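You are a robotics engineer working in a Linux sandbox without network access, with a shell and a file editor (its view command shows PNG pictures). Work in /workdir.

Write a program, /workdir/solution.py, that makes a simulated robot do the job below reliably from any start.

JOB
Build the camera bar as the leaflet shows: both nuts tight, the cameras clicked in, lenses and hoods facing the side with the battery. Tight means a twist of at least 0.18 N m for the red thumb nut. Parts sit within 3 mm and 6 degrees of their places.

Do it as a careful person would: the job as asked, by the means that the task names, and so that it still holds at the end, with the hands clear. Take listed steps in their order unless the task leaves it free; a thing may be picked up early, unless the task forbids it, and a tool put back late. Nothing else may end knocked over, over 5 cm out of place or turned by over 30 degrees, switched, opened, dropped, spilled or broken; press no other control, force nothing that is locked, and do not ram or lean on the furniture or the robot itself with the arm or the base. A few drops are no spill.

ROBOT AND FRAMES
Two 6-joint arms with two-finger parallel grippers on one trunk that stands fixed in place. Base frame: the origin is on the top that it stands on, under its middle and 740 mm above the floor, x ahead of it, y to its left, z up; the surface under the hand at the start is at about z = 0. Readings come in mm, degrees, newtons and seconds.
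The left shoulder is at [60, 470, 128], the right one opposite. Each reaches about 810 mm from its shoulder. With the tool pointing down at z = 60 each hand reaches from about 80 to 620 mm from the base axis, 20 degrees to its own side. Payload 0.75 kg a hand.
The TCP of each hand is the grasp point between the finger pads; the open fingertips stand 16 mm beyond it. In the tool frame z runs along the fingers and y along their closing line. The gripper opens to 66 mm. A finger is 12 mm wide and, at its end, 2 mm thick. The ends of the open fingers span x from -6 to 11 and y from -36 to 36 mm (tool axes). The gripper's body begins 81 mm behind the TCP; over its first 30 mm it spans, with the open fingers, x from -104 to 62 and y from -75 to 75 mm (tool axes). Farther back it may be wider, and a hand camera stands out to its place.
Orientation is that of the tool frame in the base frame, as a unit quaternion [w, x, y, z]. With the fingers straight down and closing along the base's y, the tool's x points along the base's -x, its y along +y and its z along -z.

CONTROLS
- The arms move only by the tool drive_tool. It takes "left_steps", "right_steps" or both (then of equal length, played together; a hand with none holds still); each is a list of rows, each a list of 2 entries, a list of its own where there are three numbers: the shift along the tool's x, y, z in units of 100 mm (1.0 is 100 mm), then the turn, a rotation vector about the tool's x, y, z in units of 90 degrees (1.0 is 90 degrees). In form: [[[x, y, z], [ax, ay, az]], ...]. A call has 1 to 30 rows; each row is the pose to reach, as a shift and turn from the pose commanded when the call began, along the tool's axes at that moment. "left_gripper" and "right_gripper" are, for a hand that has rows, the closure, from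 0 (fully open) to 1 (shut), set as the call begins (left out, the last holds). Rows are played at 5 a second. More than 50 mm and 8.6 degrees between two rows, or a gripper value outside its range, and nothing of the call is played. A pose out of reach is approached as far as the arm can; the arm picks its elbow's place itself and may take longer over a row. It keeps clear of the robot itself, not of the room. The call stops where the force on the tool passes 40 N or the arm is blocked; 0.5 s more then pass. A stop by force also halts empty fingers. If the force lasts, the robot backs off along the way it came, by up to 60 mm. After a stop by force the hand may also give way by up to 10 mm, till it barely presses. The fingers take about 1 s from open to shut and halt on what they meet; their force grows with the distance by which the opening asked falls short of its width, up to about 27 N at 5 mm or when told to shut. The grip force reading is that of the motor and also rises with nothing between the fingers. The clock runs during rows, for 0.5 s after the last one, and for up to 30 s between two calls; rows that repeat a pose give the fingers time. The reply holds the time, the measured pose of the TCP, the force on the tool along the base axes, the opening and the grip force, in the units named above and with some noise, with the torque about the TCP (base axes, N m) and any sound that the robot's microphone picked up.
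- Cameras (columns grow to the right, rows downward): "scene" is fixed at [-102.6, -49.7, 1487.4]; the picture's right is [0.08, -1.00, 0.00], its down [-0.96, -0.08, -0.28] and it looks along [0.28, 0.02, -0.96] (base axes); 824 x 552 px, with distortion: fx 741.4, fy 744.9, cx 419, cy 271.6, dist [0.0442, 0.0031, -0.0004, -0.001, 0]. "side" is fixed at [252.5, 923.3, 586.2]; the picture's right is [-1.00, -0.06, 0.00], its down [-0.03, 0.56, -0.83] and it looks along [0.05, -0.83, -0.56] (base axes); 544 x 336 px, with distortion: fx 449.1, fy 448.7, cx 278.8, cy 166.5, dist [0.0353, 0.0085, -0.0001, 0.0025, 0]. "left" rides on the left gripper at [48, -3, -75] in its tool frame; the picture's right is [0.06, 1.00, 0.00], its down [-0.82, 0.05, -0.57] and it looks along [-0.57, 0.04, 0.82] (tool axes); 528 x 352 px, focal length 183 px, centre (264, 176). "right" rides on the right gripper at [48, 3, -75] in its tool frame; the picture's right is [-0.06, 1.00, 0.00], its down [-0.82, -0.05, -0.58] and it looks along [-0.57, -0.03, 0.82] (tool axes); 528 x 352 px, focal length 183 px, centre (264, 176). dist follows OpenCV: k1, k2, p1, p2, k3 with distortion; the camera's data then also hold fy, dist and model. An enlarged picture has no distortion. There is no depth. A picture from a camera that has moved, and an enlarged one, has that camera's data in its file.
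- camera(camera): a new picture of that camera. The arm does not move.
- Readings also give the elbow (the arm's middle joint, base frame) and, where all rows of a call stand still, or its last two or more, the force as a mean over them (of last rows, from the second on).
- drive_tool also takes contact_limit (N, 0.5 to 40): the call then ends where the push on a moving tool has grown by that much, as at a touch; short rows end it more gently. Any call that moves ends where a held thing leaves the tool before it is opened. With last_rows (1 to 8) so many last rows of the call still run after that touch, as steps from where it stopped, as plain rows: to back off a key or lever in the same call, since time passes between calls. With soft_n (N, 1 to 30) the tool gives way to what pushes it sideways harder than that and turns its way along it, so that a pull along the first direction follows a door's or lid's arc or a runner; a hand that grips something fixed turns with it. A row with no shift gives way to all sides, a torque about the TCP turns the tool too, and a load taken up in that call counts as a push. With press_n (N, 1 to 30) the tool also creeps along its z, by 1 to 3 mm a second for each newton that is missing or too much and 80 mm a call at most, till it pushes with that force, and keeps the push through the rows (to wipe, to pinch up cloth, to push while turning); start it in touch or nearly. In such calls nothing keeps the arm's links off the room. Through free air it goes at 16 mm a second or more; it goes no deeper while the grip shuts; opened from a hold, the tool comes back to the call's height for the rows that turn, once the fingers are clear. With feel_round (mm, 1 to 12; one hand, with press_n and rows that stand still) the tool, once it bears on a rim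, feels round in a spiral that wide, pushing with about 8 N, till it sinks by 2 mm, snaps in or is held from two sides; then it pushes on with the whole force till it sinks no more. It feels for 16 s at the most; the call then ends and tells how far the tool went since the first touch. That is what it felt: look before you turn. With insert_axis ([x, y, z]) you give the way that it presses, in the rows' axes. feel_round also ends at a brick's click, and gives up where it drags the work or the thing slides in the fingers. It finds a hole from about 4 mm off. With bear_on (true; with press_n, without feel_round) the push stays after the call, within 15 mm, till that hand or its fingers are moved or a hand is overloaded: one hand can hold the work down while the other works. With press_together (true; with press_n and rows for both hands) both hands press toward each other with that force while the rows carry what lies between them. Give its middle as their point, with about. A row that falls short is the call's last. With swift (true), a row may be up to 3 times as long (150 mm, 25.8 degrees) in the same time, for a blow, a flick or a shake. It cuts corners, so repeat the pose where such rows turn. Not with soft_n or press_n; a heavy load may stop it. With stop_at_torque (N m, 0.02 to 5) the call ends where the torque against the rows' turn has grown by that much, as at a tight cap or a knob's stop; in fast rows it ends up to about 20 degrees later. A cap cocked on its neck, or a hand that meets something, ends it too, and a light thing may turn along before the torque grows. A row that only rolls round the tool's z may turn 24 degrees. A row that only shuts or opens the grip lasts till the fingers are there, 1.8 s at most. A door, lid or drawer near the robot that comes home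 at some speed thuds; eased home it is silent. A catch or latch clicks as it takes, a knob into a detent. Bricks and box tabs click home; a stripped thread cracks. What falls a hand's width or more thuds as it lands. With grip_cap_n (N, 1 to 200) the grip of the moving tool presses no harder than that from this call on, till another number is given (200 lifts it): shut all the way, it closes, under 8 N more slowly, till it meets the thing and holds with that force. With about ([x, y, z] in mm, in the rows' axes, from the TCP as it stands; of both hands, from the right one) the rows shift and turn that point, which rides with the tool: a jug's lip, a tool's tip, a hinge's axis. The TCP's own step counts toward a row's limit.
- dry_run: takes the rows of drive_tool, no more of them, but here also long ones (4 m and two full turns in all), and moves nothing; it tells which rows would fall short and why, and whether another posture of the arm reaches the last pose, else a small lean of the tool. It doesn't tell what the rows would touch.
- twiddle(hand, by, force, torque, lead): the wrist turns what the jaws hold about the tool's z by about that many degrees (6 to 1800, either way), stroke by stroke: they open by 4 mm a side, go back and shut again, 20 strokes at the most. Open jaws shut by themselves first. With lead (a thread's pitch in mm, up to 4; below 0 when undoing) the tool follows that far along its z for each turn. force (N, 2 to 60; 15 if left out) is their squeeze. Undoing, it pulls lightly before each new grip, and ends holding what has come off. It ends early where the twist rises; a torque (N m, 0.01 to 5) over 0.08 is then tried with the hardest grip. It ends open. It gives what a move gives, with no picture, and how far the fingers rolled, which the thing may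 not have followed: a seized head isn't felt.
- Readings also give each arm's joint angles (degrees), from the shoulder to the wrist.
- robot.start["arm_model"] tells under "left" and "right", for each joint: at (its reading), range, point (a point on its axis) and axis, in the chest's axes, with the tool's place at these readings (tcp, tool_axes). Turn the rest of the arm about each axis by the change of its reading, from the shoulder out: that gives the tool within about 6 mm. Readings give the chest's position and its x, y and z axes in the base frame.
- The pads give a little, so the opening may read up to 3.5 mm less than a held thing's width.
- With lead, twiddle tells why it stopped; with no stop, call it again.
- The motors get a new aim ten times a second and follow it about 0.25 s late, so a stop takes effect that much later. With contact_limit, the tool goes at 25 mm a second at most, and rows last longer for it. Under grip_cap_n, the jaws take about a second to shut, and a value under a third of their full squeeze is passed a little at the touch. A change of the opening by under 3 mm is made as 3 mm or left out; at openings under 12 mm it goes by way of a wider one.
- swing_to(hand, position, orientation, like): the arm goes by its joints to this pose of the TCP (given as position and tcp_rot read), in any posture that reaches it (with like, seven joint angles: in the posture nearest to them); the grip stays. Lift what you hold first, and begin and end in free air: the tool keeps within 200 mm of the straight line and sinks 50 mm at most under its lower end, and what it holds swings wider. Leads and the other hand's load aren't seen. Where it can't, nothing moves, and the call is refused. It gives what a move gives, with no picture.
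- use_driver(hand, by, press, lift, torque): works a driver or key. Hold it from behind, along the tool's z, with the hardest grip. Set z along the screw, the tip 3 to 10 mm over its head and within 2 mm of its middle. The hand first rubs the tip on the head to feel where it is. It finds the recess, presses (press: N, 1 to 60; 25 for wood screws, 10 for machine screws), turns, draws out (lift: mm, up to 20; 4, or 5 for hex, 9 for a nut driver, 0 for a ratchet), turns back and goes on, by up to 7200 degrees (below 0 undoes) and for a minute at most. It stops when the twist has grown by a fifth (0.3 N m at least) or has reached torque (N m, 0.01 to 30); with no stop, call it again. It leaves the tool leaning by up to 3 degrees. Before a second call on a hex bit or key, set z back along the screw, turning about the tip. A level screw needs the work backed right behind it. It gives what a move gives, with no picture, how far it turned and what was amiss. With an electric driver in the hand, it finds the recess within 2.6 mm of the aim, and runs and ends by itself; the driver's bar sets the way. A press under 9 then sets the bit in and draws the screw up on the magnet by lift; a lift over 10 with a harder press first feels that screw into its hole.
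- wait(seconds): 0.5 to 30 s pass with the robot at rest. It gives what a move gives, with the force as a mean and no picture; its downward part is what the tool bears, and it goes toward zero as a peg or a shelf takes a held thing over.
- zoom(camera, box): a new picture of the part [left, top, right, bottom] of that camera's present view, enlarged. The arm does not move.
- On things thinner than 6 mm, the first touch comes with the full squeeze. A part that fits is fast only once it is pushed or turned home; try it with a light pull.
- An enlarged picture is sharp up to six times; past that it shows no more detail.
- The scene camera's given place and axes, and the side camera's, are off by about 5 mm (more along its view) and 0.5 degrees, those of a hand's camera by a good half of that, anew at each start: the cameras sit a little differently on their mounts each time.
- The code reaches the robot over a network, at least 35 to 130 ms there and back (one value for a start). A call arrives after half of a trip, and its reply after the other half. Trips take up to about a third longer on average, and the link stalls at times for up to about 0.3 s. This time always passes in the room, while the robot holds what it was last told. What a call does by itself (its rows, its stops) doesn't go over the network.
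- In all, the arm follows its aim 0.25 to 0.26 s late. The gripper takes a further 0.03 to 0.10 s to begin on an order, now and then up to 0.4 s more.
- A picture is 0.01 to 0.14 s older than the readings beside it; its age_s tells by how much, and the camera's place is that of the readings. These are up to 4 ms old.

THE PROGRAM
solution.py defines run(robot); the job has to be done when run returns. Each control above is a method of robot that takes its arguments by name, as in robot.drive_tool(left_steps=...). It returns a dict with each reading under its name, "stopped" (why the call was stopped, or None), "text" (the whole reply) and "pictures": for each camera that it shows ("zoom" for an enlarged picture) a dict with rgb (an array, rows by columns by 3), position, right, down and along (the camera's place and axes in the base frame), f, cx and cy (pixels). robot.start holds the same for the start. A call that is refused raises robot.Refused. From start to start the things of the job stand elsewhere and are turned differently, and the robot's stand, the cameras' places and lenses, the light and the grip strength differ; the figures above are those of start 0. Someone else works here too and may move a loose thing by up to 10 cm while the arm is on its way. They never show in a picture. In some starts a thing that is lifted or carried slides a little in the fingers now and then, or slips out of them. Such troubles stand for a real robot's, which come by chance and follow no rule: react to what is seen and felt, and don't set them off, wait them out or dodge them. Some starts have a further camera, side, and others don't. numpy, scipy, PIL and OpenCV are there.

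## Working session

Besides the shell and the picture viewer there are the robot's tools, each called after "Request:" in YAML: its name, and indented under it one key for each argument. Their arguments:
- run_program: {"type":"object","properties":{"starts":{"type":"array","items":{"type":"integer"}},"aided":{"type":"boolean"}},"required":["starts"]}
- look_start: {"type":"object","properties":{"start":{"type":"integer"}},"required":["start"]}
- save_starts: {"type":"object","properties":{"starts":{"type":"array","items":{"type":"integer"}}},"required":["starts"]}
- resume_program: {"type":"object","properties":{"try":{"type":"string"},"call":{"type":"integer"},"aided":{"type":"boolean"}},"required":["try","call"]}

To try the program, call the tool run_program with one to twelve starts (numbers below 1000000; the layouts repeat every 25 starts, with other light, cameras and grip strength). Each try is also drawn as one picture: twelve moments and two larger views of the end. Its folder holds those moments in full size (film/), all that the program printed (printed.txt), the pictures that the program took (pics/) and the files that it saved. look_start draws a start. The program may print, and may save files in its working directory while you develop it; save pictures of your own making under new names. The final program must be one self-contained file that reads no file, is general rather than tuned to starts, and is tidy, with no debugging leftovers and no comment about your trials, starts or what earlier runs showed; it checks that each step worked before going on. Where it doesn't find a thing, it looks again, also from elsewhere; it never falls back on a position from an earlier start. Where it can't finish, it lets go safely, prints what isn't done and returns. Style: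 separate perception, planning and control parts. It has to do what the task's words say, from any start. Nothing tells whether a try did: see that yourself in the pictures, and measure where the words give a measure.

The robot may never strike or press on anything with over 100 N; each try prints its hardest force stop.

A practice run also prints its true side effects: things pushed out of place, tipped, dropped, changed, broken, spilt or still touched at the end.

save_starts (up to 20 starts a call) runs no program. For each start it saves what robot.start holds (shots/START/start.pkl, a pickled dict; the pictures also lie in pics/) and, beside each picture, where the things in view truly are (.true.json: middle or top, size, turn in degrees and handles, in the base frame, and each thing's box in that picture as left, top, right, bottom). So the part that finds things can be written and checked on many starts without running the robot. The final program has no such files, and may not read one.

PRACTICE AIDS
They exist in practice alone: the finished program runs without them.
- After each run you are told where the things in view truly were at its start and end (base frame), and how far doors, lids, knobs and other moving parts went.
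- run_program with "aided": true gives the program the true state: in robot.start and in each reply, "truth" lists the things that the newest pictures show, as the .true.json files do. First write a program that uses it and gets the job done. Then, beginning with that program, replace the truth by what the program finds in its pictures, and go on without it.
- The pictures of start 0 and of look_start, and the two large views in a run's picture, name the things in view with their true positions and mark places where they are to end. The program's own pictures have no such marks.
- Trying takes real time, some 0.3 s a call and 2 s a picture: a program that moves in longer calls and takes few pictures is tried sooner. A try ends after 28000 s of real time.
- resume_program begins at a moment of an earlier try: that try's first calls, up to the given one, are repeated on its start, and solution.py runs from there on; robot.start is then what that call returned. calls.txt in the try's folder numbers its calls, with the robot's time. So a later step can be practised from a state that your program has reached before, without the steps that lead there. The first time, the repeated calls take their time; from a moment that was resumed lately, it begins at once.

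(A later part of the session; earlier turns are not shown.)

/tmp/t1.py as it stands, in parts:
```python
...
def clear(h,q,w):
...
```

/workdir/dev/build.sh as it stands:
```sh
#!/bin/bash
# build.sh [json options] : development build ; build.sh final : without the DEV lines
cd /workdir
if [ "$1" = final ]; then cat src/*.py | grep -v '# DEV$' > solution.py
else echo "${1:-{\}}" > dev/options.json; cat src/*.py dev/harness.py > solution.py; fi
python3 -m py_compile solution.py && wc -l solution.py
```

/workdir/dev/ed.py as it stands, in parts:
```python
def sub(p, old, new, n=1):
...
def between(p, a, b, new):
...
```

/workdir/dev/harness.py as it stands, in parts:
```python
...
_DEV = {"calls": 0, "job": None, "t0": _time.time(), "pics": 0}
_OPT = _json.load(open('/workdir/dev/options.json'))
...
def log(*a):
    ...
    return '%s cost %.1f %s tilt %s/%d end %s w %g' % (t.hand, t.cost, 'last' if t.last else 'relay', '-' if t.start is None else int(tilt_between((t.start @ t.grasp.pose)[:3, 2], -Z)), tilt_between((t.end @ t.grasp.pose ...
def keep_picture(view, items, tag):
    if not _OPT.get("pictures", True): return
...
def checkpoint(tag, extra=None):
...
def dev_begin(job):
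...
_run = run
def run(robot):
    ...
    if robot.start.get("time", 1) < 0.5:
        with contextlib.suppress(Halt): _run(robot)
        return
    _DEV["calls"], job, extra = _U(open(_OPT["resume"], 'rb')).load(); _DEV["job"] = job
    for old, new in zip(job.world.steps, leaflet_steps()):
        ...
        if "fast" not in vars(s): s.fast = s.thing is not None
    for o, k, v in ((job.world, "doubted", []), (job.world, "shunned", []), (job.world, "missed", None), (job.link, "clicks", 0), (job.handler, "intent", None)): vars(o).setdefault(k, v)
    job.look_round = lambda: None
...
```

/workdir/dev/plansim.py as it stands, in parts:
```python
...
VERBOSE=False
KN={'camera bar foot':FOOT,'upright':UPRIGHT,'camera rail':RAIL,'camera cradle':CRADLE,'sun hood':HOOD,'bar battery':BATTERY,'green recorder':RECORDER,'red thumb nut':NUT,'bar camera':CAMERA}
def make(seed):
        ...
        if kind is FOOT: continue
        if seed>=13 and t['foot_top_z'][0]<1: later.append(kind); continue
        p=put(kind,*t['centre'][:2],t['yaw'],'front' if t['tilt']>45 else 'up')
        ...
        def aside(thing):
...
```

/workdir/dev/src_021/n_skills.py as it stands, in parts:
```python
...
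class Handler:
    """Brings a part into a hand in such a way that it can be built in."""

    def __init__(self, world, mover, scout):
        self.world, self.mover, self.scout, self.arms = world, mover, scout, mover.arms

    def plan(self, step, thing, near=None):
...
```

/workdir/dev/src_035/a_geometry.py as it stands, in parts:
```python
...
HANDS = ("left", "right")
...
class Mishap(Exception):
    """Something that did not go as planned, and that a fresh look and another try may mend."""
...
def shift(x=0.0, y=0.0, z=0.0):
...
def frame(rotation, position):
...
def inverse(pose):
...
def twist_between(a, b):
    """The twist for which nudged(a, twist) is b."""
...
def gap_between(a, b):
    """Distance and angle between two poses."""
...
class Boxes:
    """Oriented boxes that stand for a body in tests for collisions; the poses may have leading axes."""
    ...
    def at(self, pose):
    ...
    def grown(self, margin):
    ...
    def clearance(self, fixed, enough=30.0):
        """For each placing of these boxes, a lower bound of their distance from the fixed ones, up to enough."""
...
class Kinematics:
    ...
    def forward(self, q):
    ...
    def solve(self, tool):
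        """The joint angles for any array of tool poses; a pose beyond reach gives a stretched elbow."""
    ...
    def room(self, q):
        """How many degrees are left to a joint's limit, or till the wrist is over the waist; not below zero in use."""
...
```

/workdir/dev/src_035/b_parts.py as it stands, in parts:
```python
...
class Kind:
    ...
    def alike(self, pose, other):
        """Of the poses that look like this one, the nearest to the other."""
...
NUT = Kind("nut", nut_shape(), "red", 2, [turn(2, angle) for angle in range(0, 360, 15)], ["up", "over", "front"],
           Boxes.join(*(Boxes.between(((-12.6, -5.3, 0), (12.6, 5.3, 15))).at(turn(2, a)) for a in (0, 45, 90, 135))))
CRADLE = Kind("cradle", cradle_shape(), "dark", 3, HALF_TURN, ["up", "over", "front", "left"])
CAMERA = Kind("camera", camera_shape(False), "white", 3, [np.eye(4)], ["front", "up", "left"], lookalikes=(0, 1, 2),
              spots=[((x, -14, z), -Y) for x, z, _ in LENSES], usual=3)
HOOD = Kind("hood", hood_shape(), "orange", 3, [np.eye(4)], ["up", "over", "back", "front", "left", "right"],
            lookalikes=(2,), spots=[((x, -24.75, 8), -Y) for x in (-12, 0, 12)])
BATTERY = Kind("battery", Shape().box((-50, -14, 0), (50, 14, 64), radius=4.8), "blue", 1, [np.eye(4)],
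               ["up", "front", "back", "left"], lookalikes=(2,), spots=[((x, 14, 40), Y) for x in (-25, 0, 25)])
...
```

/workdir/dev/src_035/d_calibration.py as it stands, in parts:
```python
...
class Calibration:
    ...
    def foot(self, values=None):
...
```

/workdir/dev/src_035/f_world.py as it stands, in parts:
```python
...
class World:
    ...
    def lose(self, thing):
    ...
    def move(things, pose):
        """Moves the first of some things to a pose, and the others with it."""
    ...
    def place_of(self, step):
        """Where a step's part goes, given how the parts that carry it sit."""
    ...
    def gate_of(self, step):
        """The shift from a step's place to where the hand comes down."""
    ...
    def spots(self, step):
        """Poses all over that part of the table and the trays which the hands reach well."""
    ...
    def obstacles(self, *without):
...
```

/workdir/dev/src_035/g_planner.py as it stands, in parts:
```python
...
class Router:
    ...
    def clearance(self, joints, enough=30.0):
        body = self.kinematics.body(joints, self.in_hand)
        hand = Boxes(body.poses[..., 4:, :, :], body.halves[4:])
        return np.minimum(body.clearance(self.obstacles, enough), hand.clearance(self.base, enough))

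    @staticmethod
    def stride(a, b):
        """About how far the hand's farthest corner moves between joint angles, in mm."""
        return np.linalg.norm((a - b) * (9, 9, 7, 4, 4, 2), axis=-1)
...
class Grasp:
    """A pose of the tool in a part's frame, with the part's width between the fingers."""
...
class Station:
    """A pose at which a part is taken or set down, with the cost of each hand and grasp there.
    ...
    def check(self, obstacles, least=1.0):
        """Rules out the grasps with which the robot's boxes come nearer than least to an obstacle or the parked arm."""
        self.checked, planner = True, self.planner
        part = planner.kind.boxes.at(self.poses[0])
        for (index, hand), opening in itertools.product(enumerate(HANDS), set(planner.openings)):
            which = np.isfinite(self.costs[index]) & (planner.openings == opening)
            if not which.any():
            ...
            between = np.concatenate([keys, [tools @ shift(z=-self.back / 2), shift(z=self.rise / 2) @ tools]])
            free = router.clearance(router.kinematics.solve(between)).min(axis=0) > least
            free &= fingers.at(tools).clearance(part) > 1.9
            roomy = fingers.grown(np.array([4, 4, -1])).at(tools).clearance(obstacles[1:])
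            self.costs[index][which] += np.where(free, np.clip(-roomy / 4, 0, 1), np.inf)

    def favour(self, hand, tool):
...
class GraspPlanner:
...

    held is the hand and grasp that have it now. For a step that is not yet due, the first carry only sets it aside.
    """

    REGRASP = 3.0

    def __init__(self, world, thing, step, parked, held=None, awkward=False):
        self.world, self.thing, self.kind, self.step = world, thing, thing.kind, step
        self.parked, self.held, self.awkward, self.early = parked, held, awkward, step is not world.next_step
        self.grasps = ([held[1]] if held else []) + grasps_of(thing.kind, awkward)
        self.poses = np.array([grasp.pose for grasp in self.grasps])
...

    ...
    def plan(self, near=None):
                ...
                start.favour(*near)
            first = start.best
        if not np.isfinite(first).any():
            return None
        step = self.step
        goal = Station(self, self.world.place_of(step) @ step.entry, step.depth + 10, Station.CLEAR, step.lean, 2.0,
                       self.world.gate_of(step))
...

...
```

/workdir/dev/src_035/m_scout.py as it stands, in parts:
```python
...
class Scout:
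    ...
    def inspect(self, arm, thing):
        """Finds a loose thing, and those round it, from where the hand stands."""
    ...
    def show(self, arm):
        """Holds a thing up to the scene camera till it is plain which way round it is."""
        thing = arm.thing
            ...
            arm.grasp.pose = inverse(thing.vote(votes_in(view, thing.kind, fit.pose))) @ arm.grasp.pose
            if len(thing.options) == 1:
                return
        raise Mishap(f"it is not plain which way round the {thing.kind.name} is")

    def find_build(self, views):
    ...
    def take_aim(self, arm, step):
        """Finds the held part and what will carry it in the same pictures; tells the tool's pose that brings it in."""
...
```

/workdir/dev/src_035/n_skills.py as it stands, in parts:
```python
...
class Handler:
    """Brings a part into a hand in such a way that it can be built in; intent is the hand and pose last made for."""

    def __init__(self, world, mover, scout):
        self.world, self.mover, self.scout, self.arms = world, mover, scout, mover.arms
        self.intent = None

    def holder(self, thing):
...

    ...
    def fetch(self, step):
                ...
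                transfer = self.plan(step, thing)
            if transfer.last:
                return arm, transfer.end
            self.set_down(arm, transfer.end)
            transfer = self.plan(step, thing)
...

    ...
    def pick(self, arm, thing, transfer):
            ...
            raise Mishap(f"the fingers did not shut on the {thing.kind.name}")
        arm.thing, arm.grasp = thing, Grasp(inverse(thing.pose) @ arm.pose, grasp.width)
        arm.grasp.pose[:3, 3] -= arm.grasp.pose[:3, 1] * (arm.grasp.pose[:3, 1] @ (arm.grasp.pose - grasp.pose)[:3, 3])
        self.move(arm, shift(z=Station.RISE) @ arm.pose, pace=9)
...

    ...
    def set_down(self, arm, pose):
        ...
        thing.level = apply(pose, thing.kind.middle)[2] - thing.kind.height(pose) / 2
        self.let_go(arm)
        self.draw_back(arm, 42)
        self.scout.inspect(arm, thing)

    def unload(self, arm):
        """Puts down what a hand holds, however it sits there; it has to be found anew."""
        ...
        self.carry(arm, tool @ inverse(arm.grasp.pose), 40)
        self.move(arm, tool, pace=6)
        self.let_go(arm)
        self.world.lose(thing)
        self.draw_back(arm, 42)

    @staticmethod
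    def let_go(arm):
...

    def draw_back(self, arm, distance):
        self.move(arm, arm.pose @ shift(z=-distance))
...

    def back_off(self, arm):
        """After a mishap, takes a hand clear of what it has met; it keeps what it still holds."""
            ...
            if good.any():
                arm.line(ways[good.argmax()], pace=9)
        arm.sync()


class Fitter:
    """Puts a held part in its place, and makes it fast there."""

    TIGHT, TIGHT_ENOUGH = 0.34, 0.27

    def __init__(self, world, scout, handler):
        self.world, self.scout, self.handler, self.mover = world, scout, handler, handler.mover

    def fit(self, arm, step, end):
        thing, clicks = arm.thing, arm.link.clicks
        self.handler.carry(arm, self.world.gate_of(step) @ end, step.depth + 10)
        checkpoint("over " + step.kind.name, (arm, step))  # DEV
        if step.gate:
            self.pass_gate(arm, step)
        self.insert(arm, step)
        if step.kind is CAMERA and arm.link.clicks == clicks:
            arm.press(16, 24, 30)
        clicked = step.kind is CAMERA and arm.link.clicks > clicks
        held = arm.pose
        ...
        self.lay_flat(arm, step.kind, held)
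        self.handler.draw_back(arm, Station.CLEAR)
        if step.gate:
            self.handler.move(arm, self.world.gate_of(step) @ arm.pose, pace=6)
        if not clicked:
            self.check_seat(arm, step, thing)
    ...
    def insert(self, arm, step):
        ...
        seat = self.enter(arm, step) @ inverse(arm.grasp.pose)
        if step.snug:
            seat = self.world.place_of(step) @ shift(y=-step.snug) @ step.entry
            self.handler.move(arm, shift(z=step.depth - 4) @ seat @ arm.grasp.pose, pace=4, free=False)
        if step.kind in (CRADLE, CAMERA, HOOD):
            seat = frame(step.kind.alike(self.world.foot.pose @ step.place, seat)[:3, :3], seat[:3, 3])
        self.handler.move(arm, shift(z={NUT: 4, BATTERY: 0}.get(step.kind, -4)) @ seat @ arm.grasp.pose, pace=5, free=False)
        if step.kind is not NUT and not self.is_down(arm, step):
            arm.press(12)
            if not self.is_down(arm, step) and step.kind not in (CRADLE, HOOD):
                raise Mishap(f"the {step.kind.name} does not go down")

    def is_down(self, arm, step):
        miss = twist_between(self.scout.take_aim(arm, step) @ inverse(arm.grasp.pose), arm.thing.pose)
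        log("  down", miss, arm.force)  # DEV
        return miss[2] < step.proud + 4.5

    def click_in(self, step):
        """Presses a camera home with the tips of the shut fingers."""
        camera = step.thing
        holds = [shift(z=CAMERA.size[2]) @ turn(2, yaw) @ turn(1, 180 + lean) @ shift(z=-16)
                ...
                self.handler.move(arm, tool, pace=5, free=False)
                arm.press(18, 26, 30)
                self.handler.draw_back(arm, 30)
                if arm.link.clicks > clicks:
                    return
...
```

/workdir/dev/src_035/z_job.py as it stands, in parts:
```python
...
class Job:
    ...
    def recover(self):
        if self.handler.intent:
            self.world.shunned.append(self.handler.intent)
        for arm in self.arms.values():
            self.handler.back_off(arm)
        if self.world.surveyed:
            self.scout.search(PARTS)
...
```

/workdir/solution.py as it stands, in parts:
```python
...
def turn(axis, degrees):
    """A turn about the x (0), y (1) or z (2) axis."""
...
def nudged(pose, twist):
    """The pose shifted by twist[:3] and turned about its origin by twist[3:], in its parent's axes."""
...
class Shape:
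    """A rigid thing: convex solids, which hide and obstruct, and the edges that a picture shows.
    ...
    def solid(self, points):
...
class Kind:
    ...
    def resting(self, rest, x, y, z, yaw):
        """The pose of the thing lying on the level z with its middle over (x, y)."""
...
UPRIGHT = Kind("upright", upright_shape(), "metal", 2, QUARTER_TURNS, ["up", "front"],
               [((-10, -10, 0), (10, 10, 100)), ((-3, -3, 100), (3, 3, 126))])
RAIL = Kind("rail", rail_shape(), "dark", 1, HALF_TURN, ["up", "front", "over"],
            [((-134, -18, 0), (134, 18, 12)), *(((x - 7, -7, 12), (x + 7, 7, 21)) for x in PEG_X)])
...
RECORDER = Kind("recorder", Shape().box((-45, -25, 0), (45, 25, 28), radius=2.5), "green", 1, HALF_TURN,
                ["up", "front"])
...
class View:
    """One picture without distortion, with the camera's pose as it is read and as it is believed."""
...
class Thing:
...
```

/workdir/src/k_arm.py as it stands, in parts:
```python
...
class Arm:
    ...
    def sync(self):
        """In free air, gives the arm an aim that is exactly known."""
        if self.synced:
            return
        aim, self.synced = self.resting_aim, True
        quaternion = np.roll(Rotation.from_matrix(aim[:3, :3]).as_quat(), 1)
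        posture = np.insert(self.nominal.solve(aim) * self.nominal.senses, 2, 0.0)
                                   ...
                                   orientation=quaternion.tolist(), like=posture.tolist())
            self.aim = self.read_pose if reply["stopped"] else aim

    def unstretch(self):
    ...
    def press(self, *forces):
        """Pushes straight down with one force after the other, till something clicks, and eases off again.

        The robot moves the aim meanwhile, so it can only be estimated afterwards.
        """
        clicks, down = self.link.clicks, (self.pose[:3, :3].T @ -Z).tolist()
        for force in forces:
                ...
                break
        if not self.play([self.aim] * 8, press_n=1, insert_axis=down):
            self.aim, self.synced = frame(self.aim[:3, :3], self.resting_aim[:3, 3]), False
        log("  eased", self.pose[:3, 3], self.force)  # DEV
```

```bash
cd /workdir && cat dev/ed.py && cat > /tmp/e1.py <<'EOF'
exec(open('dev/ed.py').read())
# --- arm
sub('k_arm', '''        """In free air, gives the arm an aim that is exactly known."""
        if self.synced:
            return
        aim, self.synced = self.resting_aim, True
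''', '''        """Gives the arm an aim that is exactly known, at which it rests where it is."""
        if self.synced:
            return
        self.aim = aim = self.resting_aim
''')
sub('k_arm', '''            self.aim = self.read_pose if reply["stopped"] else aim
''', '''            self.aim, self.synced = self.read_pose if reply["stopped"] else aim, not reply["stopped"]
''')
sub('k_arm', '''        """Pushes straight down with one force after the other, till something clicks, and eases off again.

        The robot moves the aim meanwhile, so it can only be estimated afterwards.
        """
''', '''        """Pushes straight down with one force after the other, till something clicks, and eases off again."""
''')
sub('k_arm', '''        if not self.play([self.aim] * 8, press_n=1, insert_axis=down):
            self.aim, self.synced = frame(self.aim[:3, :3], self.resting_aim[:3, 3]), False
        log("  eased", self.pose[:3, 3], self.force)  # DEV
''', '''        self.play([self.aim] * 8, press_n=1, insert_axis=down)
        log("  eased", self.pose[:3, 3], self.force)  # DEV
        self.synced = False
        self.sync()
        log("  synced", self.synced, self.pose[:3, 3], self.force)  # DEV
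''')
# --- planner
sub('g_planner', '''        body = self.kinematics.body(joints, self.in_hand)
        hand = Boxes(body.poses[..., 4:, :, :], body.halves[4:])
        return np.minimum(body.clearance(self.obstacles, enough), hand.clearance(self.base, enough))
''', '''        body = self.kinematics.body(joints, self.in_hand)
        return np.minimum(body.clearance(self.obstacles, enough), self.own_room(joints, enough))

    def own_room(self, joints, enough):
        """How far the hand keeps from the base of its own arm."""
        return self.in_hand.at(self.kinematics.forward(joints)).clearance(self.base, enough)
''')
sub('g_planner', '''        """Rules out the grasps with which the robot's boxes come nearer than least to an obstacle or the parked arm."""
''', '''        """Rules out the grasps with which the robot's boxes come nearer than least to an obstacle or the parked arm.

        Those that leave the fingers little room get dearer, and so do those near the base, which the robot may refuse.
        """
''')
sub('g_planner', '''            free = router.clearance(router.kinematics.solve(between)).min(axis=0) > least
            free &= fingers.at(tools).clearance(part) > 1.9
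            roomy = fingers.grown(np.array([4, 4, -1])).at(tools).clearance(obstacles[1:])
            self.costs[index][which] += np.where(free, np.clip(-roomy / 4, 0, 1), np.inf)
''', '''            joints = router.kinematics.solve(between)
            free = (router.clearance(joints).min(axis=0) > least) & (fingers.at(tools).clearance(part) > 1.9)
            roomy = fingers.grown(np.array([4, 4, -1])).at(tools).clearance(obstacles[1:])
            cramped = np.clip(-roomy / 4, 0, 1) + (40 - router.own_room(joints[:3], 40.0).min(axis=0)) / 8
            self.costs[index][which] += np.where(free, cramped, np.inf)
''')
sub('g_planner', '''    held is the hand and grasp that have it now. For a step that is not yet due, the first carry only sets it aside.
    """
''', '''    held is the hand and grasp that have it now. The first carry only sets the part aside if its step is not yet due,
    or if it is held and still not plain which way round it is.
    """
''')
sub('g_planner', '''        self.parked, self.held, self.awkward, self.early = parked, held, awkward, step is not world.next_step
''', '''        self.parked, self.held, self.awkward, self.unsure = parked, held, awkward, len(thing.options) > 1
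        self.early = step is not world.next_step or bool(held) and self.unsure
''')
sub('g_planner', '''            first = start.best
''', '''            first = start.best
            if self.unsure:
                covers_spots = np.abs(self.poses[:, :3, 1] @ self.kind.spots[0, 1]) > 0.7
                first += 6.0 * np.tile(covers_spots, len(HANDS))
''')
# --- skills
sub('n_skills', '''    """Brings a part into a hand in such a way that it can be built in; intent is the hand and pose last made for."""
''', '''    """Brings a part into a hand in such a way that it can be built in.

    intent is the hand and pose last made for, and fumbles counts the mishaps since the last part was taken.
    """
''')
sub('n_skills', "        self.intent = None\n", "        self.intent, self.fumbles = None, 0\n")
sub('n_skills', "        arm.thing, arm.grasp = thing, Grasp(inverse(thing.pose) @ arm.pose, grasp.width)\n",
 "        arm.thing, arm.grasp, self.fumbles = thing, Grasp(inverse(thing.pose) @ arm.pose, grasp.width), 0\n")
sub('n_skills', '''        self.let_go(arm)
        self.draw_back(arm, 42)
        self.scout.inspect(arm, thing)
''', '''        self.let_go(arm)
        self.draw_back(arm, 42, 56, 70)
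        self.scout.inspect(arm, thing)
''')
sub('n_skills', '''        self.move(arm, tool, pace=6)
        self.let_go(arm)
        self.world.lose(thing)
        self.draw_back(arm, 42)
''', '''        arm.line(tool, pace=6, free=False, contact_limit=15)
        self.let_go(arm)
        self.world.lose(thing)
        self.draw_back(arm, 56)
''')
between('n_skills', '    def draw_back(self, arm, distance):', '    def back_off(self, arm):', '''    def draw_back(self, arm, *distances):
        """Takes the open hand back along its fingers, by the first of some distances at which it is clear."""
        targets = np.array([arm.pose @ shift(z=-distance) for distance in distances])
        joints = arm.kinematics.solve(targets)
        target = targets[np.where(arm.kinematics.room(joints) > 0, self.mover.router(arm).clearance(joints, 9.0), -99).argmax()]
        for _ in range(3):
            arm.sync()
            self.move(arm, target)
            log("  drawn back", targets.tolist().index(target.tolist()), twist_between(target, arm.pose))  # DEV
            if gap_between(target, arm.pose)[0] < 7:
                return
            arm.synced = False
        raise Mishap(f"the {arm.hand} hand does not come back")

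''')
sub('n_skills', '''                arm.line(ways[good.argmax()], pace=9)
        arm.sync()
''', '''                arm.line(ways[good.argmax()], pace=9)
        arm.sync()

    def recover(self):
        """Takes the hands clear after a mishap; a part is put down after its second one, to be taken anew."""
        if self.intent:
            self.world.shunned.append(self.intent)
        self.fumbles += 1
        for arm in self.arms.values():
            self.back_off(arm)
        for arm in self.arms.values():
            if arm.thing and self.fumbles > 1:
                self.unload(arm)
''')
sub('z_job', '''        if self.handler.intent:
            self.world.shunned.append(self.handler.intent)
        for arm in self.arms.values():
            self.handler.back_off(arm)
        if self.world.surveyed:''', '''        self.handler.recover()
        if self.world.surveyed:''')
sub('n_skills', '''        self.handler.draw_back(arm, Station.CLEAR)
        if step.gate:
            self.handler.move(arm, self.world.gate_of(step) @ arm.pose, pace=6)
''', '''        if step.gate:
            self.handler.draw_back(arm, Station.CLEAR)
            self.handler.move(arm, self.world.gate_of(step) @ arm.pose, pace=6)
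        else:
            self.handler.draw_back(arm, Station.CLEAR, 48, 62)
''')
between('n_skills', '        if step.snug:\n', '    def click_in(self, step):', '''        if step.snug:
            seat = self.world.place_of(step) @ shift(y=-step.snug) @ step.entry
            height = min(step.depth - 4, (arm.pose @ inverse(arm.grasp.pose) - seat)[2, 3] - 1)
            self.handler.move(arm, shift(z=height) @ seat @ arm.grasp.pose, pace=4, free=False)
        if step.kind in (CRADLE, CAMERA, HOOD):
            seat = frame(step.kind.alike(self.world.foot.pose @ step.place, seat)[:3, :3], seat[:3, 3])
        self.handler.move(arm, shift(z={NUT: 4, BATTERY: 0}.get(step.kind, -4)) @ seat @ arm.grasp.pose, pace=5, free=False)
        if step.kind is not NUT and self.way_left(arm, step) > 4.5:
            arm.press(12)
            if self.way_left(arm, step) > (0.8 * step.depth if step.kind in (CRADLE, HOOD) else 4.5):
                raise Mishap(f"the {step.kind.name} does not go down")

    def way_left(self, arm, step):
        """How far the held part is seen to be above where it is to be let go."""
        miss = twist_between(self.scout.take_aim(arm, step) @ inverse(arm.grasp.pose), arm.thing.pose)
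        log("  down", miss, arm.force)  # DEV
        return miss[2] - step.proud

''')
sub('n_skills', '''                arm.press(18, 26, 30)
                self.handler.draw_back(arm, 30)
''', '''                arm.press(18, 26, 30)
                self.handler.draw_back(arm, 30)
''')
# --- show
sub('m_scout', '''        """Holds a thing up to the scene camera till it is plain which way round it is."""''', '''        """Holds a thing up to the scene camera, a few times if need be, to see which way round it is."""''')
sub('m_scout', '''            if len(thing.options) == 1:
                return
        raise Mishap(f"it is not plain which way round the {thing.kind.name} is")
''', '''            if len(thing.options) == 1:
                break
''')
sub('n_skills', '''            if transfer.last:
                return arm, transfer.end
''', '''            if transfer.last:
                return arm, transfer.end
''')
EOF
python3 /tmp/e1.py && grep -h "  down" runs/034_start*/log.txt | awk '{print $5}' | sort -n | tail -25 | tr '\n' ' '; grep -h -B12 "pressed 12" runs/034_start12/log.txt | grep -E "down|checkpoint" | cut -c1-120;  grep -h -A8 "pressed 12" runs/034_start12/log.txt | grep -E "down|seat" | cut -c1-120
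```

```text
def sub(p, old, new, n=1):
    p=p if '/' in p else 'src/'+p+'.py'
    s=open(p).read(); assert s.count(old)>=1, (p, old); open(p,'w').write(s.replace(old,new) if n==0 else s.replace(old,new,n))
def between(p, a, b, new):
    p=p if '/' in p else 'src/'+p+'.py'
    s=open(p).read(); i=s.index(a); j=s.index(b,i) if b else len(s); open(p,'w').write(s[:i]+new+s[j:])
1.73 1.84 1.87 1.87 2.17 2.19 2.21 2.55 2.57 2.63 2.75 2.97 3.41 3.95 3.97 4.96 5.88 6.58 11.97 21.76 22.95 23.46 23.49 25.96 28.13  490   down [-0.71 0.65 6.58 -0.1 0.09 0.03] [8.4 10.7 6.8]
 529   down [0.39 -0.53 4.96 -0.63 -0.09 -0.08] [7.1 8.6 7.3]
 494   down [-0.32 0.43 1.26 -0.52 -0.31 -0.13] [1.7 -1.5 4.3]
 533   down [0.19 -0.5 -0.77 0.02 -0.56 -0.17] [2.1 4.2 6.3]
```

```bash
cd /workdir && python3 - <<'EOF'
exec(open('dev/ed.py').read())
sub('n_skills', "            if arm.thing and self.fumbles > 1:", "            if arm.thing and self.fumbles % 2 == 0:")
sub('dev/harness.py', '''        with contextlib.suppress(Halt): _run(robot)
        return
''', '''        if _OPT.get("fresh"):
            job = dev_begin(Job(robot)); job.persist(job.look_round); checkpoint("surveyed")
            exec(open(_OPT["fresh"]).read(), globals()); script(job, None); return
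        with contextlib.suppress(Halt): _run(robot)
        return
''')
sub('dev/harness.py', '(job.handler, "intent", None))', '(job.handler, "intent", None), (job.handler, "fumbles", 0))')
sub('dev/harness.py', '''def keep_picture(view, items, tag):''', '''def pack(view):
    return dict(vars(view), image=view.image.round().clip(0, 255).astype(np.uint8), blockers=[(s.corners, p) for s, p in view.blockers])
def unpack(d):
    view = View.__new__(View); vars(view).update(d); view.image = d["image"].astype(np.float32); view.blockers = []
    for corners, p in d["blockers"]:
        s = Shape()
        for c in corners: s.solid(c)
        view.blockers.append((s, p))
    return view
def dump(tag, **items):
    _os.makedirs('dumps', exist_ok=True)
    things = [(t.kind.name, t.pose, t in _DEV["job"].world.built) for t in _DEV["job"].world.things]
    items = {k: [pack(v) for v in x] if k == "views" else x for k, x in items.items()}
    _pickle.dump(dict(items, things=things), open('dumps/%04d_%s.pkl' % (_DEV["calls"], tag), 'wb'))
def keep_picture(view, items, tag):''')
EOF
cat > dev/s9.py <<'EOF'
NAMES = {UPRIGHT: "upright", CRADLE: "camera cradle", HOOD: "sun hood", CAMERA: "bar camera", NUT: "red thumb nut", BATTERY: "bar battery", RECORDER: "green recorder", RAIL: "camera rail"}
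def truth(job, camera="scene"):
    return job.link.call("camera", camera=camera).get("truth") or []
def script(job, extra):
    world, H, S, M = job.world, job.handler, job.scout, job.mover
    rng = np.random.default_rng(int(abs(world.foot.middle[0]) * 100))
    things = world.loose(UPRIGHT, CRADLE, HOOD, CAMERA, NUT, BATTERY, RECORDER)
    things = [things[k] for k in rng.permutation(len(things))][:12]
    batch = []
    for n, thing in enumerate(things):
        if thing not in world.things: continue
        try:
            step = world.last_step(thing.kind)
            transfer = H.plan(step, thing)
            if transfer is not None:
                transfer = H.approach(step, thing, transfer)
                arm = job.arms[transfer.hand]
                H.pick(arm, thing, transfer)
                home = thing.middle
                for attempt in range(30):
                    u = 0 if rng.random() < 0.2 else min(rng.uniform(0, 1.25), 1)
                    point = home + u * (world.foot.middle + np.r_[rng.normal(0, 40, 2), 0] - home)
                    point[2] = rng.uniform(55, 190) if u else rng.uniform(55, 90)
                    tool = nudged(arm.pose, np.r_[point - home, rng.normal(0, 18, 2), rng.uniform(-90, 90) * u])
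                    q = arm.kinematics.solve(tool)
                    if arm.kinematics.room(q) > 4 and M.router(arm).clearance(q) > 12 and M.go(arm, q): break
                H.let_go(arm); arm.grip(66.0)
                log("dropped", thing.kind.name, thing.middle)
                job.link.call("wait", seconds=2)
                thing.dropped_at = thing.middle
                thing.pose = thing.kind.resting("front" if thing.kind is UPRIGHT else "up", *thing.middle[:2], 0, 0)
                M.park(arm)
                batch.append(thing)
                locate(job, thing, truth(job))
        except (Mishap, ValueError) as m:
            log("MISHAP", m)
            with contextlib.suppress(Mishap):
                for arm in job.arms.values():
                    H.back_off(arm)
                    if arm.thing: H.let_go(arm)
        if len(batch) >= 4 or n == len(things) - 1:
            try:
                S.clear_view()
                t = truth(job)
                for b in batch: locate(job, b, t)
                dump("table", views=[S.eyes.table()], truth=t, dropped=[(world.things.index(b), b.true, b.dropped_at) for b in batch if b in world.things])
                for b in batch:
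                    for k in range(2): look(job, b, rng, k)
            except (Mishap, ValueError) as m:
                log("MISHAP", m)
            batch = []
def locate(job, thing, t):
    others = [o for o in job.world.of(thing.kind) if o is not thing]
    cands = [e for e in t if e["name"] == NAMES[thing.kind] and all(np.hypot(*(o.middle[:2] - e["centre"][:2])) > 16 for o in others)]
    thing.true = min(cands, key=lambda e: np.hypot(*(thing.dropped_at[:2] - e["centre"][:2]))) if cands else None
    log("  true", thing.kind.name, thing.true)
    if thing.true:
        e = thing.true
        rest = "up" if e["tilt"] < 45 or "front" not in thing.kind.rests else "front"
        thing.pose = thing.kind.resting(rest, *e["centre"][:2], max(e["foot_top_z"][0], 0), e["yaw"])
def look(job, thing, rng, k):
    M, S = job.mover, job.scout
    point = thing.middle
    for arm in sorted(job.arms.values(), key=lambda a: abs(a.kinematics.shoulder[1, 3] - point[1])):
        M.park(M.other(arm))
        tools = np.array([shift(*point) @ turn(2, rng.uniform(0, 360)) @ turn(1, 180 + rng.uniform(-1, 1) * (45 if k else 15)) @ shift(z=-9 - rng.uniform(60, 90)) for _ in range(200)])
        q = arm.kinematics.solve(tools)
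        q = q[arm.kinematics.room(q) > 4]
        if len(q): q = q[M.router(arm).clearance(q) > 20]
        if len(q) and M.go_near(arm, q) is not None:
            wide = S.eyes.wide(arm.hand); t = job.link.reading.get("truth") or []
            close = S.eyes.close(arm.hand, [point], np.linalg.norm(thing.kind.size) / 2 + 18)
            dump("hand", views=[wide, close], truth=t, kind=thing.kind.name, index=job.world.things.index(thing), true=thing.true)
            return
EOF
dev/build.sh '{"fresh":"/workdir/dev/s9.py","pictures":true}' && python3 -c "import ast;ast.parse(open('solution.py').read())"
```

```text
2900 solution.py
```

Request:
run_program:
  starts: [26,27,28,30,32,33]
  aided: true

```text
start 26: the program ran to its end; ended at 701 s after 406 calls; force stops 1, the hardest at 40 N; side effects: none; picture: runs/038_start26/film.png
truly, at the start (base frame, mm): camera bar foot middle [280.0, 21.0, 20.0], turned -88.0 degrees; upright middle [340.0, 415.0, 67.0], turned -90.0 degrees; upright middle [340.0, 350.0, 67.0], turned -90.0 degrees; camera rail middle [412.0, 315.0, 15.0], turned -90.0 degrees; camera cradle middle [396.0, -383.0, 14.0], turned -69.0 degrees; sun hood middle [408.0, 0.0, 14.0], turned -140.0 degrees; camera cradle middle [54.0, -187.0, 10.0], turned 61.0 degrees; sun hood middle [265.0, -296.0, 18.0], turned 121.0 degrees; camera cradle middle [491.0, -317.0, 10.0], turned 124.0 degrees; sun hood middle [225.0, -384.0, 18.0], turned 116.0 degrees; bar battery middle [362.0, 540.0, 32.0], turned -123.0 degrees; green recorder middle [238.0, 335.0, 18.0], turned 66.0 degrees; red thumb nut middle [337.0, 296.0, 12.0], turned 94.0 degrees; red thumb nut middle [155.0, 262.0, 8.0], turned 159.0 degrees; bar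 camera middle [329.0, -392.0, 18.0], turned -103.0 degrees; bar camera middle [595.0, -303.0, 14.0], turned 100.0 degrees
truly, at the end (base frame, mm): camera bar foot middle [280.0, 21.0, 20.0], turned -88.0 degrees; upright middle [340.0, 415.0, 67.0], turned -90.0 degrees; upright middle [326.0, 182.0, 22.0], turned 90.0 degrees; camera rail middle [412.0, 315.0, 15.0], turned -90.0 degrees; camera cradle middle [315.0, -286.0, 14.0], turned -32.0 degrees; sun hood middle [264.0, -79.0, 38.0], turned -124.0 degrees; camera cradle middle [108.0, -146.0, 10.0], turned 46.0 degrees; sun hood middle [262.0, -298.0, 18.0], turned 120.0 degrees; camera cradle middle [549.0, -379.0, 10.0], turned 124.0 degrees; sun hood middle [275.0, -469.0, 25.0], turned 2.0 degrees; bar battery middle [119.0, -29.0, 14.0], turned -109.0 degrees; green recorder middle [255.0, 343.0, 18.0], turned 68.0 degrees; red thumb nut middle [281.0, 299.0, 12.0], turned 40.0 degrees; red thumb nut middle [155.0, 262.0, 8.0], turned 159.0 degrees; bar camera middle [390.0, -282.0, 18.0], turned -2.0 degrees; bar camera middle [594.0, -298.0, 14.0], turned 98.0 degrees

start 27: the program ran to its end; ended at 625 s after 370 calls; force stops 0; side effects: none; picture: runs/038_start27/film.png
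truly, at the start (base frame, mm): camera bar foot middle [356.0, -27.0, 20.0], turned -86.0 degrees; upright middle [390.0, 365.0, 67.0], turned -90.0 degrees; upright middle [390.0, 300.0, 67.0], turned -90.0 degrees; camera rail middle [462.0, 265.0, 15.0], turned -90.0 degrees; camera cradle middle [220.0, -47.0, 10.0], turned 176.0 degrees; sun hood middle [259.0, -357.0, 18.0], turned -102.0 degrees; camera cradle middle [268.0, -583.0, 10.0], turned 21.0 degrees; sun hood middle [339.0, -347.0, 18.0], turned 88.0 degrees; camera cradle middle [425.0, -250.0, 14.0], turned 96.0 degrees; sun hood middle [432.0, -441.0, 18.0], turned -69.0 degrees; bar battery middle [273.0, 296.0, 36.0], turned 129.0 degrees; green recorder middle [311.0, 176.0, 18.0], turned -50.0 degrees; red thumb nut middle [390.0, 225.0, 12.0], turned -90.0 degrees; red thumb nut middle [169.0, 304.0, 8.0], turned 71.0 degrees; bar camera middle [109.0, -27.0, 14.0], turned -149.0 degrees; bar camera middle [404.0, -543.0, 14.0], turned 111.0 degrees
truly, at the end (base frame, mm): camera bar foot middle [356.0, -27.0, 20.0], turned -86.0 degrees; upright middle [356.0, 310.0, 14.0], turned 174.0 degrees; upright middle [376.0, 179.0, 17.0], turned 90.0 degrees; camera rail middle [462.0, 265.0, 15.0], turned -90.0 degrees; camera cradle middle [215.0, -146.0, 10.0], turned -18.0 degrees; sun hood middle [435.0, -38.0, 24.0], turned 1.0 degrees; camera cradle middle [268.0, -583.0, 10.0], turned 21.0 degrees; sun hood middle [456.0, -312.0, 18.0], turned 89.0 degrees; camera cradle middle [406.0, -136.0, 24.0], turned 77.0 degrees; sun hood middle [432.0, -441.0, 18.0], turned -69.0 degrees; bar battery middle [283.0, -44.0, 33.0], turned -174.0 degrees; green recorder middle [311.0, 177.0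, 18.0], turned -50.0 degrees; red thumb nut middle [359.0, 8.0, 26.0], turned 34.0 degrees; red thumb nut middle [169.0, 304.0, 8.0], turned 71.0 degrees; bar camera middle [97.0, 81.0, 14.0], turned 41.0 degrees; bar camera middle [404.0, -543.0, 14.0], turned 111.0 degrees

start 28: the program ran to its end; ended at 657 s after 399 calls; force stops 0; side effects: none; picture: runs/038_start28/film.png
truly, at the start (base frame, mm): camera bar foot middle [316.0, -76.0, 20.0], turned -172.0 degrees; upright middle [390.0, 365.0, 67.0], turned -90.0 degrees; upright middle [390.0, 300.0, 67.0], turned -90.0 degrees; camera rail middle [462.0, 265.0, 15.0], turned -90.0 degrees; camera cradle middle [126.0, 46.0, 10.0], turned -82.0 degrees; sun hood middle [163.0, -299.0, 14.0], turned 107.0 degrees; camera cradle middle [435.0, -457.0, 14.0], turned -168.0 degrees; sun hood middle [365.0, -345.0, 18.0], turned -90.0 degrees; camera cradle middle [73.0, -250.0, 10.0], turned -146.0 degrees; sun hood middle [271.0, -358.0, 18.0], turned 166.0 degrees; bar battery middle [287.0, 370.0, 36.0], turned -106.0 degrees; green recorder middle [256.0, 204.0, 18.0], turned -92.0 degrees; red thumb nut middle [355.0, 213.0, 12.0], turned -161.0 degrees; red thumb nut middle [214.0, 452.0, 8.0], turned -39.0 degrees; bar camera middle [560.0, -419.0, 14.0], turned -134.0 degrees; bar camera middle [454.0, -309.0, 18.0], turned -21.0 degrees
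truly, at the end (base frame, mm): camera bar foot middle [316.0, -76.0, 20.0], turned -172.0 degrees; upright middle [411.0, 274.0, 17.0], turned 51.0 degrees; upright middle [394.0, 103.0, 19.0], turned -51.0 degrees; camera rail middle [462.0, 265.0, 15.0], turned -90.0 degrees; camera cradle middle [100.0, 44.0, 10.0], turned -79.0 degrees; sun hood middle [352.0, -157.0, 21.0], turned 9.0 degrees; camera cradle middle [386.0, -307.0, 14.0], turned 165.0 degrees; sun hood middle [272.0, -293.0, 18.0], turned 42.0 degrees; camera cradle middle [73.0, -250.0, 10.0], turned -146.0 degrees; sun hood middle [271.0, -358.0, 18.0], turned 166.0 degrees; bar battery middle [287.0, 370.0, 36.0], turned -106.0 degrees; green recorder middle [317.0, 280.0, 18.0], turned -94.0 degrees; red thumb nut middle [345.0, 215.0, 12.0], turned -102.0 degrees; red thumb nut middle [334.0, 90.0, 10.0], turned 72.0 degrees; bar camera middle [149.0, 56.0, 14.0], turned -78.0 degrees; bar camera middle [380.0, -218.0, 24.0], turned -5.0 degrees

start 30: the program ran to its end; ended at 691 s after 411 calls; force stops 0; side effects: none; picture: runs/038_start30/film.png
truly, at the start (base frame, mm): camera bar foot middle [321.0, -50.0, 20.0], turned -93.0 degrees; upright middle [352.0, 346.0, 67.0], turned -88.0 degrees; upright middle [354.0, 281.0, 67.0], turned -88.0 degrees; camera rail middle [428.0, 249.0, 15.0], turned -88.0 degrees; camera cradle middle [186.0, -323.0, 10.0], turned -54.0 degrees; sun hood middle [183.0, -107.0, 14.0], turned 115.0 degrees; camera cradle middle [71.0, -199.0, 10.0], turned 81.0 degrees; sun hood middle [385.0, -347.0, 18.0], turned 3.0 degrees; camera cradle middle [396.0, -550.0, 10.0], turned -53.0 degrees; sun hood middle [304.0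, -261.0, 18.0], turned 150.0 degrees; bar battery middle [253.0, 312.0, 36.0], turned 2.0 degrees; green recorder middle [290.0, 150.0, 18.0], turned -145.0 degrees; red thumb nut middle [321.0, 239.0, 12.0], turned 109.0 degrees; red thumb nut middle [440.0, -132.0, 8.0], turned 23.0 degrees; bar camera middle [455.0, -253.0, 35.0], turned -90.0 degrees; bar camera middle [456.0, -410.0, 18.0], turned 40.0 degrees
truly, at the end (base frame, mm):

start 32: the program ran to its end; ended at 747 s after 419 calls; force stops 0; side effects: none; picture: runs/038_start32/film.png
truly, at the start (base frame, mm): camera bar foot middle [335.0, 10.0, 20.0], turned -90.0 degrees; upright middle [370.0, 431.0, 67.0], turned -87.0 degrees; upright middle [373.0, 366.0, 67.0], turned -87.0 degrees; camera rail middle [447.0, 335.0, 15.0], turned -87.0 degrees; camera cradle middle [56.0, -250.0, 10.0], turned 99.0 degrees; sun hood middle [260.0, -255.0, 18.0], turned -115.0 degrees; camera cradle middle [550.0, -298.0, 10.0], turned 11.0 degrees; sun hood middle [365.0, -295.0, 18.0], turned -90.0 degrees; camera cradle middle [294.0, -357.0, 14.0], turned 5.0 degrees; sun hood middle [669.0, -272.0, 14.0], turned 136.0 degrees; bar battery middle [135.0, 43.0, 32.0], turned 1.0 degrees; green recorder middle [279.0, 255.0, 18.0], turned -87.0 degrees; red thumb nut middle [344.0, 316.0, 12.0], turned -132.0 degrees; red thumb nut middle [441.0, 113.0, 8.0], turned 5.0 degrees; bar camera middle [452.0, 17.0, 14.0], turned 139.0 degrees; bar camera middle [390.0, -526.0, 14.0], turned 88.0 degrees
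truly, at the end (base frame, mm): camera bar foot middle [335.0, 10.0, 20.0], turned -90.0 degrees; upright middle [331.0, 246.0, 67.0], turned -78.0 degrees; upright middle [373.0, 366.0, 67.0], turned -87.0 degrees; camera rail middle [447.0, 335.0, 15.0], turned -87.0 degrees; camera cradle middle [38.0, -122.0, 10.0], turned 19.0 degrees; sun hood middle [216.0, -244.0, 30.0], turned -138.0 degrees; camera cradle middle [466.0, -109.0, 10.0], turned -19.0 degrees; sun hood middle [301.0, -43.0, 33.0], turned -90.0 degrees; camera cradle middle [294.0, -357.0, 14.0], turned 5.0 degrees; sun hood middle [471.0, -53.0, 14.0], turned -125.0 degrees; bar battery middle [135.0, 43.0, 32.0], turned 1.0 degrees; green recorder middle [266.0, 204.0, 24.0], turned -85.0 degrees; red thumb nut middle [176.0, 44.0, 8.0], turned 42.0 degrees; red thumb nut middle [439.0, 73.0, 10.0], turned -124.0 degrees; bar camera middle [325.0, 80.0, 44.0], turned 113.0 degrees; bar camera middle [373.0, -471.0, 21.0], turned 141.0 degrees

start 33: the program crashed; ended at 178 s after 78 calls; force stops 0; side effects: none; picture: runs/038_start33/film.png
truly, at the start (base frame, mm): camera bar foot middle [309.0, -8.0, 20.0], turned 177.0 degrees; upright middle [340.0, 415.0, 67.0], turned -90.0 degrees; upright middle [340.0, 350.0, 67.0], turned -90.0 degrees; camera rail middle [412.0, 315.0, 15.0], turned -90.0 degrees; camera cradle middle [220.0, -203.0, 14.0], turned -90.0 degrees; sun hood middle [308.0, -192.0, 18.0], turned 163.0 degrees; camera cradle middle [219.0, -395.0, 14.0], turned -59.0 degrees; sun hood middle [303.0, -332.0, 18.0], turned -157.0 degrees; camera cradle middle [119.0, -143.0, 10.0], turned 63.0 degrees; sun hood middle [385.0, -317.0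, 18.0], turned 105.0 degrees; bar battery middle [318.0, 536.0, 32.0], turned -40.0 degrees; green recorder middle [304.0, 251.0, 18.0], turned 43.0 degrees; red thumb nut middle [266.0, 342.0, 12.0], turned 36.0 degrees; red thumb nut middle [131.0, 57.0, 8.0], turned -166.0 degrees; bar camera middle [214.0, -296.0, 18.0], turned 40.0 degrees; bar camera middle [423.0, -516.0, 14.0], turned -32.0 degrees
truly, at the end (base frame, mm): camera bar foot middle [309.0, -8.0, 20.0], turned 177.0 degrees; upright middle [340.0, 415.0, 67.0], turned -90.0 degrees; upright middle [340.0, 350.0, 67.0], turned -90.0 degrees; camera rail middle [412.0, 315.0, 15.0], turned -90.0 degrees; camera cradle middle [220.0, -203.0, 14.0], turned -90.0 degrees; sun hood middle [308.0, -192.0, 18.0], turned 163.0 degrees; camera cradle middle [219.0, -395.0, 14.0], turned -59.0 degrees; sun hood middle [303.0, -332.0, 18.0], turned -157.0 degrees; camera cradle middle [119.0, -143.0, 10.0], turned 63.0 degrees; sun hood middle [385.0, -317.0, 18.0], turned 105.0 degrees; bar battery middle [318.0, 536.0, 32.0], turned -40.0 degrees; green recorder middle [304.0, 251.0, 18.0], turned 43.0 degrees; red thumb nut middle [266.0, 342.0, 12.0], turned 36.0 degrees; red thumb nut middle [131.0, 57.0, 8.0], turned -166.0 degrees; bar camera middle [214.0, -296.0, 18.0], turned 40.0 degrees; bar camera middle [423.0, -516.0, 14.0], turned -32.0 degrees
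Trying again: the right arm finds no way out.
Trying again: the right arm finds no way out.
Trying again: the right arm finds no way out.
Trying again: the right arm finds no way out.
Trying again: the right arm finds no way out.
Trying again: the right arm finds no way out.
Trying again: the right arm finds no way out.
Trying again: the right arm finds no way out.
Trying again: the right arm finds no way out.
Traceback (most recent call last):
  File "solution.py", line 2881, in run
    job = dev_begin(Job(robot)); job.persist(job.look_round); checkpoint("surveyed")
                                 ~~~~~~~~~~~^^^^^^^^^^^^^^^^
  File "solution.py", line 2777, in persist
    raise Failure("no try has worked")
<run_path>.Failure: no try has worked
```

```bash
cd /workdir && tail -32 runs/038_start33/log.txt | cut -c1-160 | head -24; echo; grep -B6 -A3 -E "stopped|MISHAP" runs/038_start26/log.txt | grep -v -E "spots|settle" | cut -c1-220 | head -40; grep -c . runs/038_start*/log.txt; grep MISHAP runs/038_start{27,28,30,32}/log.txt | cut -c1-200; ls runs/038_start*/dumps | grep -c hand
```

```text
  59   foot 0.81 0.86 280.31 [0.67 -0.63 0.28 -0.09 -0.04 -0.09]
  59   travel right [91 -2 58 -34 102 -121] 3
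  62   foot 0.81 0.85 269.78 [-0.48 0.31 0.05 -0.03 -0.04 -0]
  62   travel right [69 36 35 -6 100 148] 4
  66   foot 0.79 0.82 405.42 [-0.04 -0.65 0.27 -0.06 -0.12 0.09]
  66   travel right [56 40 33 4 104 -114] 2
  70   foot 0.81 0.85 269.72 [0.32 0.06 0.93 -0.18 -0.09 -0.04]
  70   travel right [136 -4 131 -70 93 -48] 3
  73   foot 0.84 0.79 291.91 [-0.07 0.14 -0.72 0.04 0.12 0.03]
  73   travel right [78 11 75 -15 75 136] None
  73   travel right [78 5 90 -14 67 93] None
  73   travel right [80 12 75 -15 77 117] None
  73   travel right [81 -4 79 -10 88 67] None
  73   travel right [69 2 83 -3 68 137] None
  73   travel right [8 -5 35 0 30 0] None
  73 MISHAP the right arm finds no way out 
  74   travel right [8 -5 35 0 30 0] None
  74 MISHAP the right arm finds no way out 
  75   travel right [8 -5 35 0 30 0] None
  75 MISHAP the right arm finds no way out 
  76   travel right [8 -5 35 0 30 0] None
  76 MISHAP the right arm finds no way out 
  77   travel right [8 -5 35 0 30 0] None
  77 MISHAP the right arm finds no way out 

 157   inspect camera 0.85 90.70 [0.05 0.02 0.68 0.07 -0.1 -0.02]
 157    neighbour cradle 0.00 0.00 [0 -0 -0.01 -0 -0 -0]
 161     ! drive_tool stopped in row 1 (right hand): the force on the tool passed its limit at 40 N (the readings are from after the stop); the commanded pose is now the measured one []
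 161   grip 41.70 52.00 [2.24 4.37 21.13 0.41 -1.89 0.08]
 161 MISHAP the fingers did not shut on the camera
 163   plan cradle [488.86 -318.86 10.01] right cost 3.0 relay tilt 0/0 end [370 -220 4] w 34.8
 163   travel right [20 22 84 -0 74 -104] 3
 166   inspect cradle 0.73 240.76 [0.22 0.24 0.21 -0.39 -0.13 0.25]
 166    neighbour tray 0.69 84.04 [1.68 -0.14 -1.21 -0.22 0.1 -0.35]
 166    neighbour camera 0.55 26.74 [-0.23 2.93 -0.24 -0.04 0.03 -1.23]
 166   plan cradle [489.06 -318.56 10.21] right cost 3.1 relay tilt 0/0 end [370 -220 4] w 34.8
 169   inspect cradle 0.22 200.99 [-15.23 7.95 0.09 -0.1 -0.15 1.05]
 169   askew 0.21 187.87 [-11.71 3.68 10.15 5.92 -5.16 6.1]
 169 MISHAP the cradle is not where it was
 170   plan battery [366.55 540.06 32] left cost 10.1 relay tilt 0/0 end [110 120 0] w 28
 170   travel right [8 -5 35 0 30 0] 2
 171   travel left [12 -6 113 -0 72 -134] 2
runs/038_start26/log.txt:332
runs/038_start27/log.txt:297
runs/038_start28/log.txt:322
runs/038_start30/log.txt:321
runs/038_start32/log.txt:341
runs/038_start33/log.txt:62
runs/038_start27/log.txt: 264 MISHAP the left hand was stopped (stopped in row 9 (left hand): the held thing left the tool; the commanded pose is now the measured one)
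runs/038_start27/log.txt: 329 MISHAP the cradle is not where it was
runs/038_start27/log.txt: 332 MISHAP the cradle is not where it was
runs/038_start28/log.txt: 140 MISHAP the recorder is not where it was
runs/038_start28/log.txt: 239 MISHAP the cradle is not where it was
105
```

```bash
cd /workdir && grep -E "^ 1(5[0-9]|6[0-2]) " runs/038_start26/log.txt | grep -v spots | cut -c1-170; grep -A1 -E "^(15[89]|16[0-2]) (drive|swing)" runs/038_start26/replies.txt | sed -e 's/left_position.*right_position/ R/' -e 's/right_tcp_rot[^|]*|//' -e 's/right_elbow.*//' | cut -c1-330; ls runs/038_start26/dbg | sed -n '/015[0-9]/p'
```

```text
 151   true upright {'name': 'upright', 'centre': [326.0, 182.0, 22.0], 'size': [20.0, 20.0, 126.0], 'yaw': 90.0, 'tilt': 94, 'foot_top_z': [7.0, 36.0]}
 151   plan camera [593.68 -305.61 13.99] right cost 9.8 relay tilt 5/4 end [83 -84 14] w 52
 151   travel right [18 39 55 -1 81 9] 2
 154   inspect camera 0.85 91.19 [-0.79 0.16 0.67 0.09 -0.12 0.08]
 154    neighbour cradle 0.00 0.00 [0 -0 -0.01 -0 -0 -0]
 154   plan camera [592.88 -305.41 14.75] right cost 9.9 relay tilt 5/4 end [83 -84 14] w 52
 157   inspect camera 0.85 90.70 [0.05 0.02 0.68 0.07 -0.1 -0.02]
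 157    neighbour cradle 0.00 0.00 [0 -0 -0.01 -0 -0 -0]
 158    settle [-4.94 -4.19 -23.23 -0.56 2.68 1.43]
 159    settle [-3.6 -3.88 -20.33 -0.37 2.24 0.74]
 161     ! drive_tool stopped in row 1 (right hand): the force on the tool passed its limit at 40 N (the readings are from after the stop); the commanded pose is now the 
 161   grip 41.70 52.00 [2.24 4.37 21.13 0.41 -1.89 0.08]
 161 MISHAP the fingers did not shut on the camera
158 drive_tool {} 
    time: 295.0 |  R: [597.3, -296.3, 47.3] |  right_wrist_force: [-25.2, -3.7, 19.1] | right_mean force: [-24.38, -4.03, 18.11] | right_ft_torque: [0.68, -5.67, -0.65] | right_width: 60.8 | right_finger_force: 0.1 | right_joint angles: [19.1, 41.6, 0.0, 61.6, -3.5, 68.6, 11.7] | 
159 drive_tool {} 
    time: 297.0 |  R: [596.1, -296.6, 44.4] |  right_wrist_force: [-5.1, 1.4, 20.4] | right_mean force: [-7.49, 0.33, 18.79] | right_ft_torque: [-0.1, -2.07, -0.28] | right_width: 60.8 | right_finger_force: 0.0 | right_joint angles: [19.1, 41.8, 0.0, 61.7, -3.5, 68.7, 11.0] | 
160 drive_tool {} 
    time: 299.0 |  R: [595.9, -297.0, 44.2] |  right_wrist_force: [-9.7, 0.6, 22.7] | right_mean force: [-11.27, -0.5, 21.68] | right_ft_torque: [-0.13, -2.92, -0.3] | right_width: 60.8 | right_finger_force: 0.1 | right_joint angles: [19.0, 41.9, 0.0, 61.6, -3.4, 68.8, 10.6] | 
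161 drive_tool {'grip_cap_n': 200.0, 'right_gripper': 1.0} 
    time: 300.0 |  R: [595.1, -296.1, 45.2] |  right_wrist_force: [-3.0, -1.3, 0.9] | right_mean force: [-13.97, -1.42, 23.28] | right_ft_torque: [0.01, 0.01, -0.05] | right_width: 41.7 | right_finger_force: 0.1 | right_joint angles: [19.1, 41.8, 0.0, 61.5, -3.2, 69.2, 10.1] | 
162 drive_tool {} 
    time: 302.8 |  R: [588.4, -298.3, 89.8] |  right_wrist_force: [3.1, 0.9, -3.2] | right_mean force: [0.27, 0.45, -3.41] | right_ft_torque: [0.03, -0.12, 0.01] | right_width: 41.7 | right_finger_force: 0.0 | right_joint angles: [19.1, 37.9, 0.0, 60.0, -3.1, 74.3, 9.9] | 
0154_see.jpg
0157_see.jpg
```

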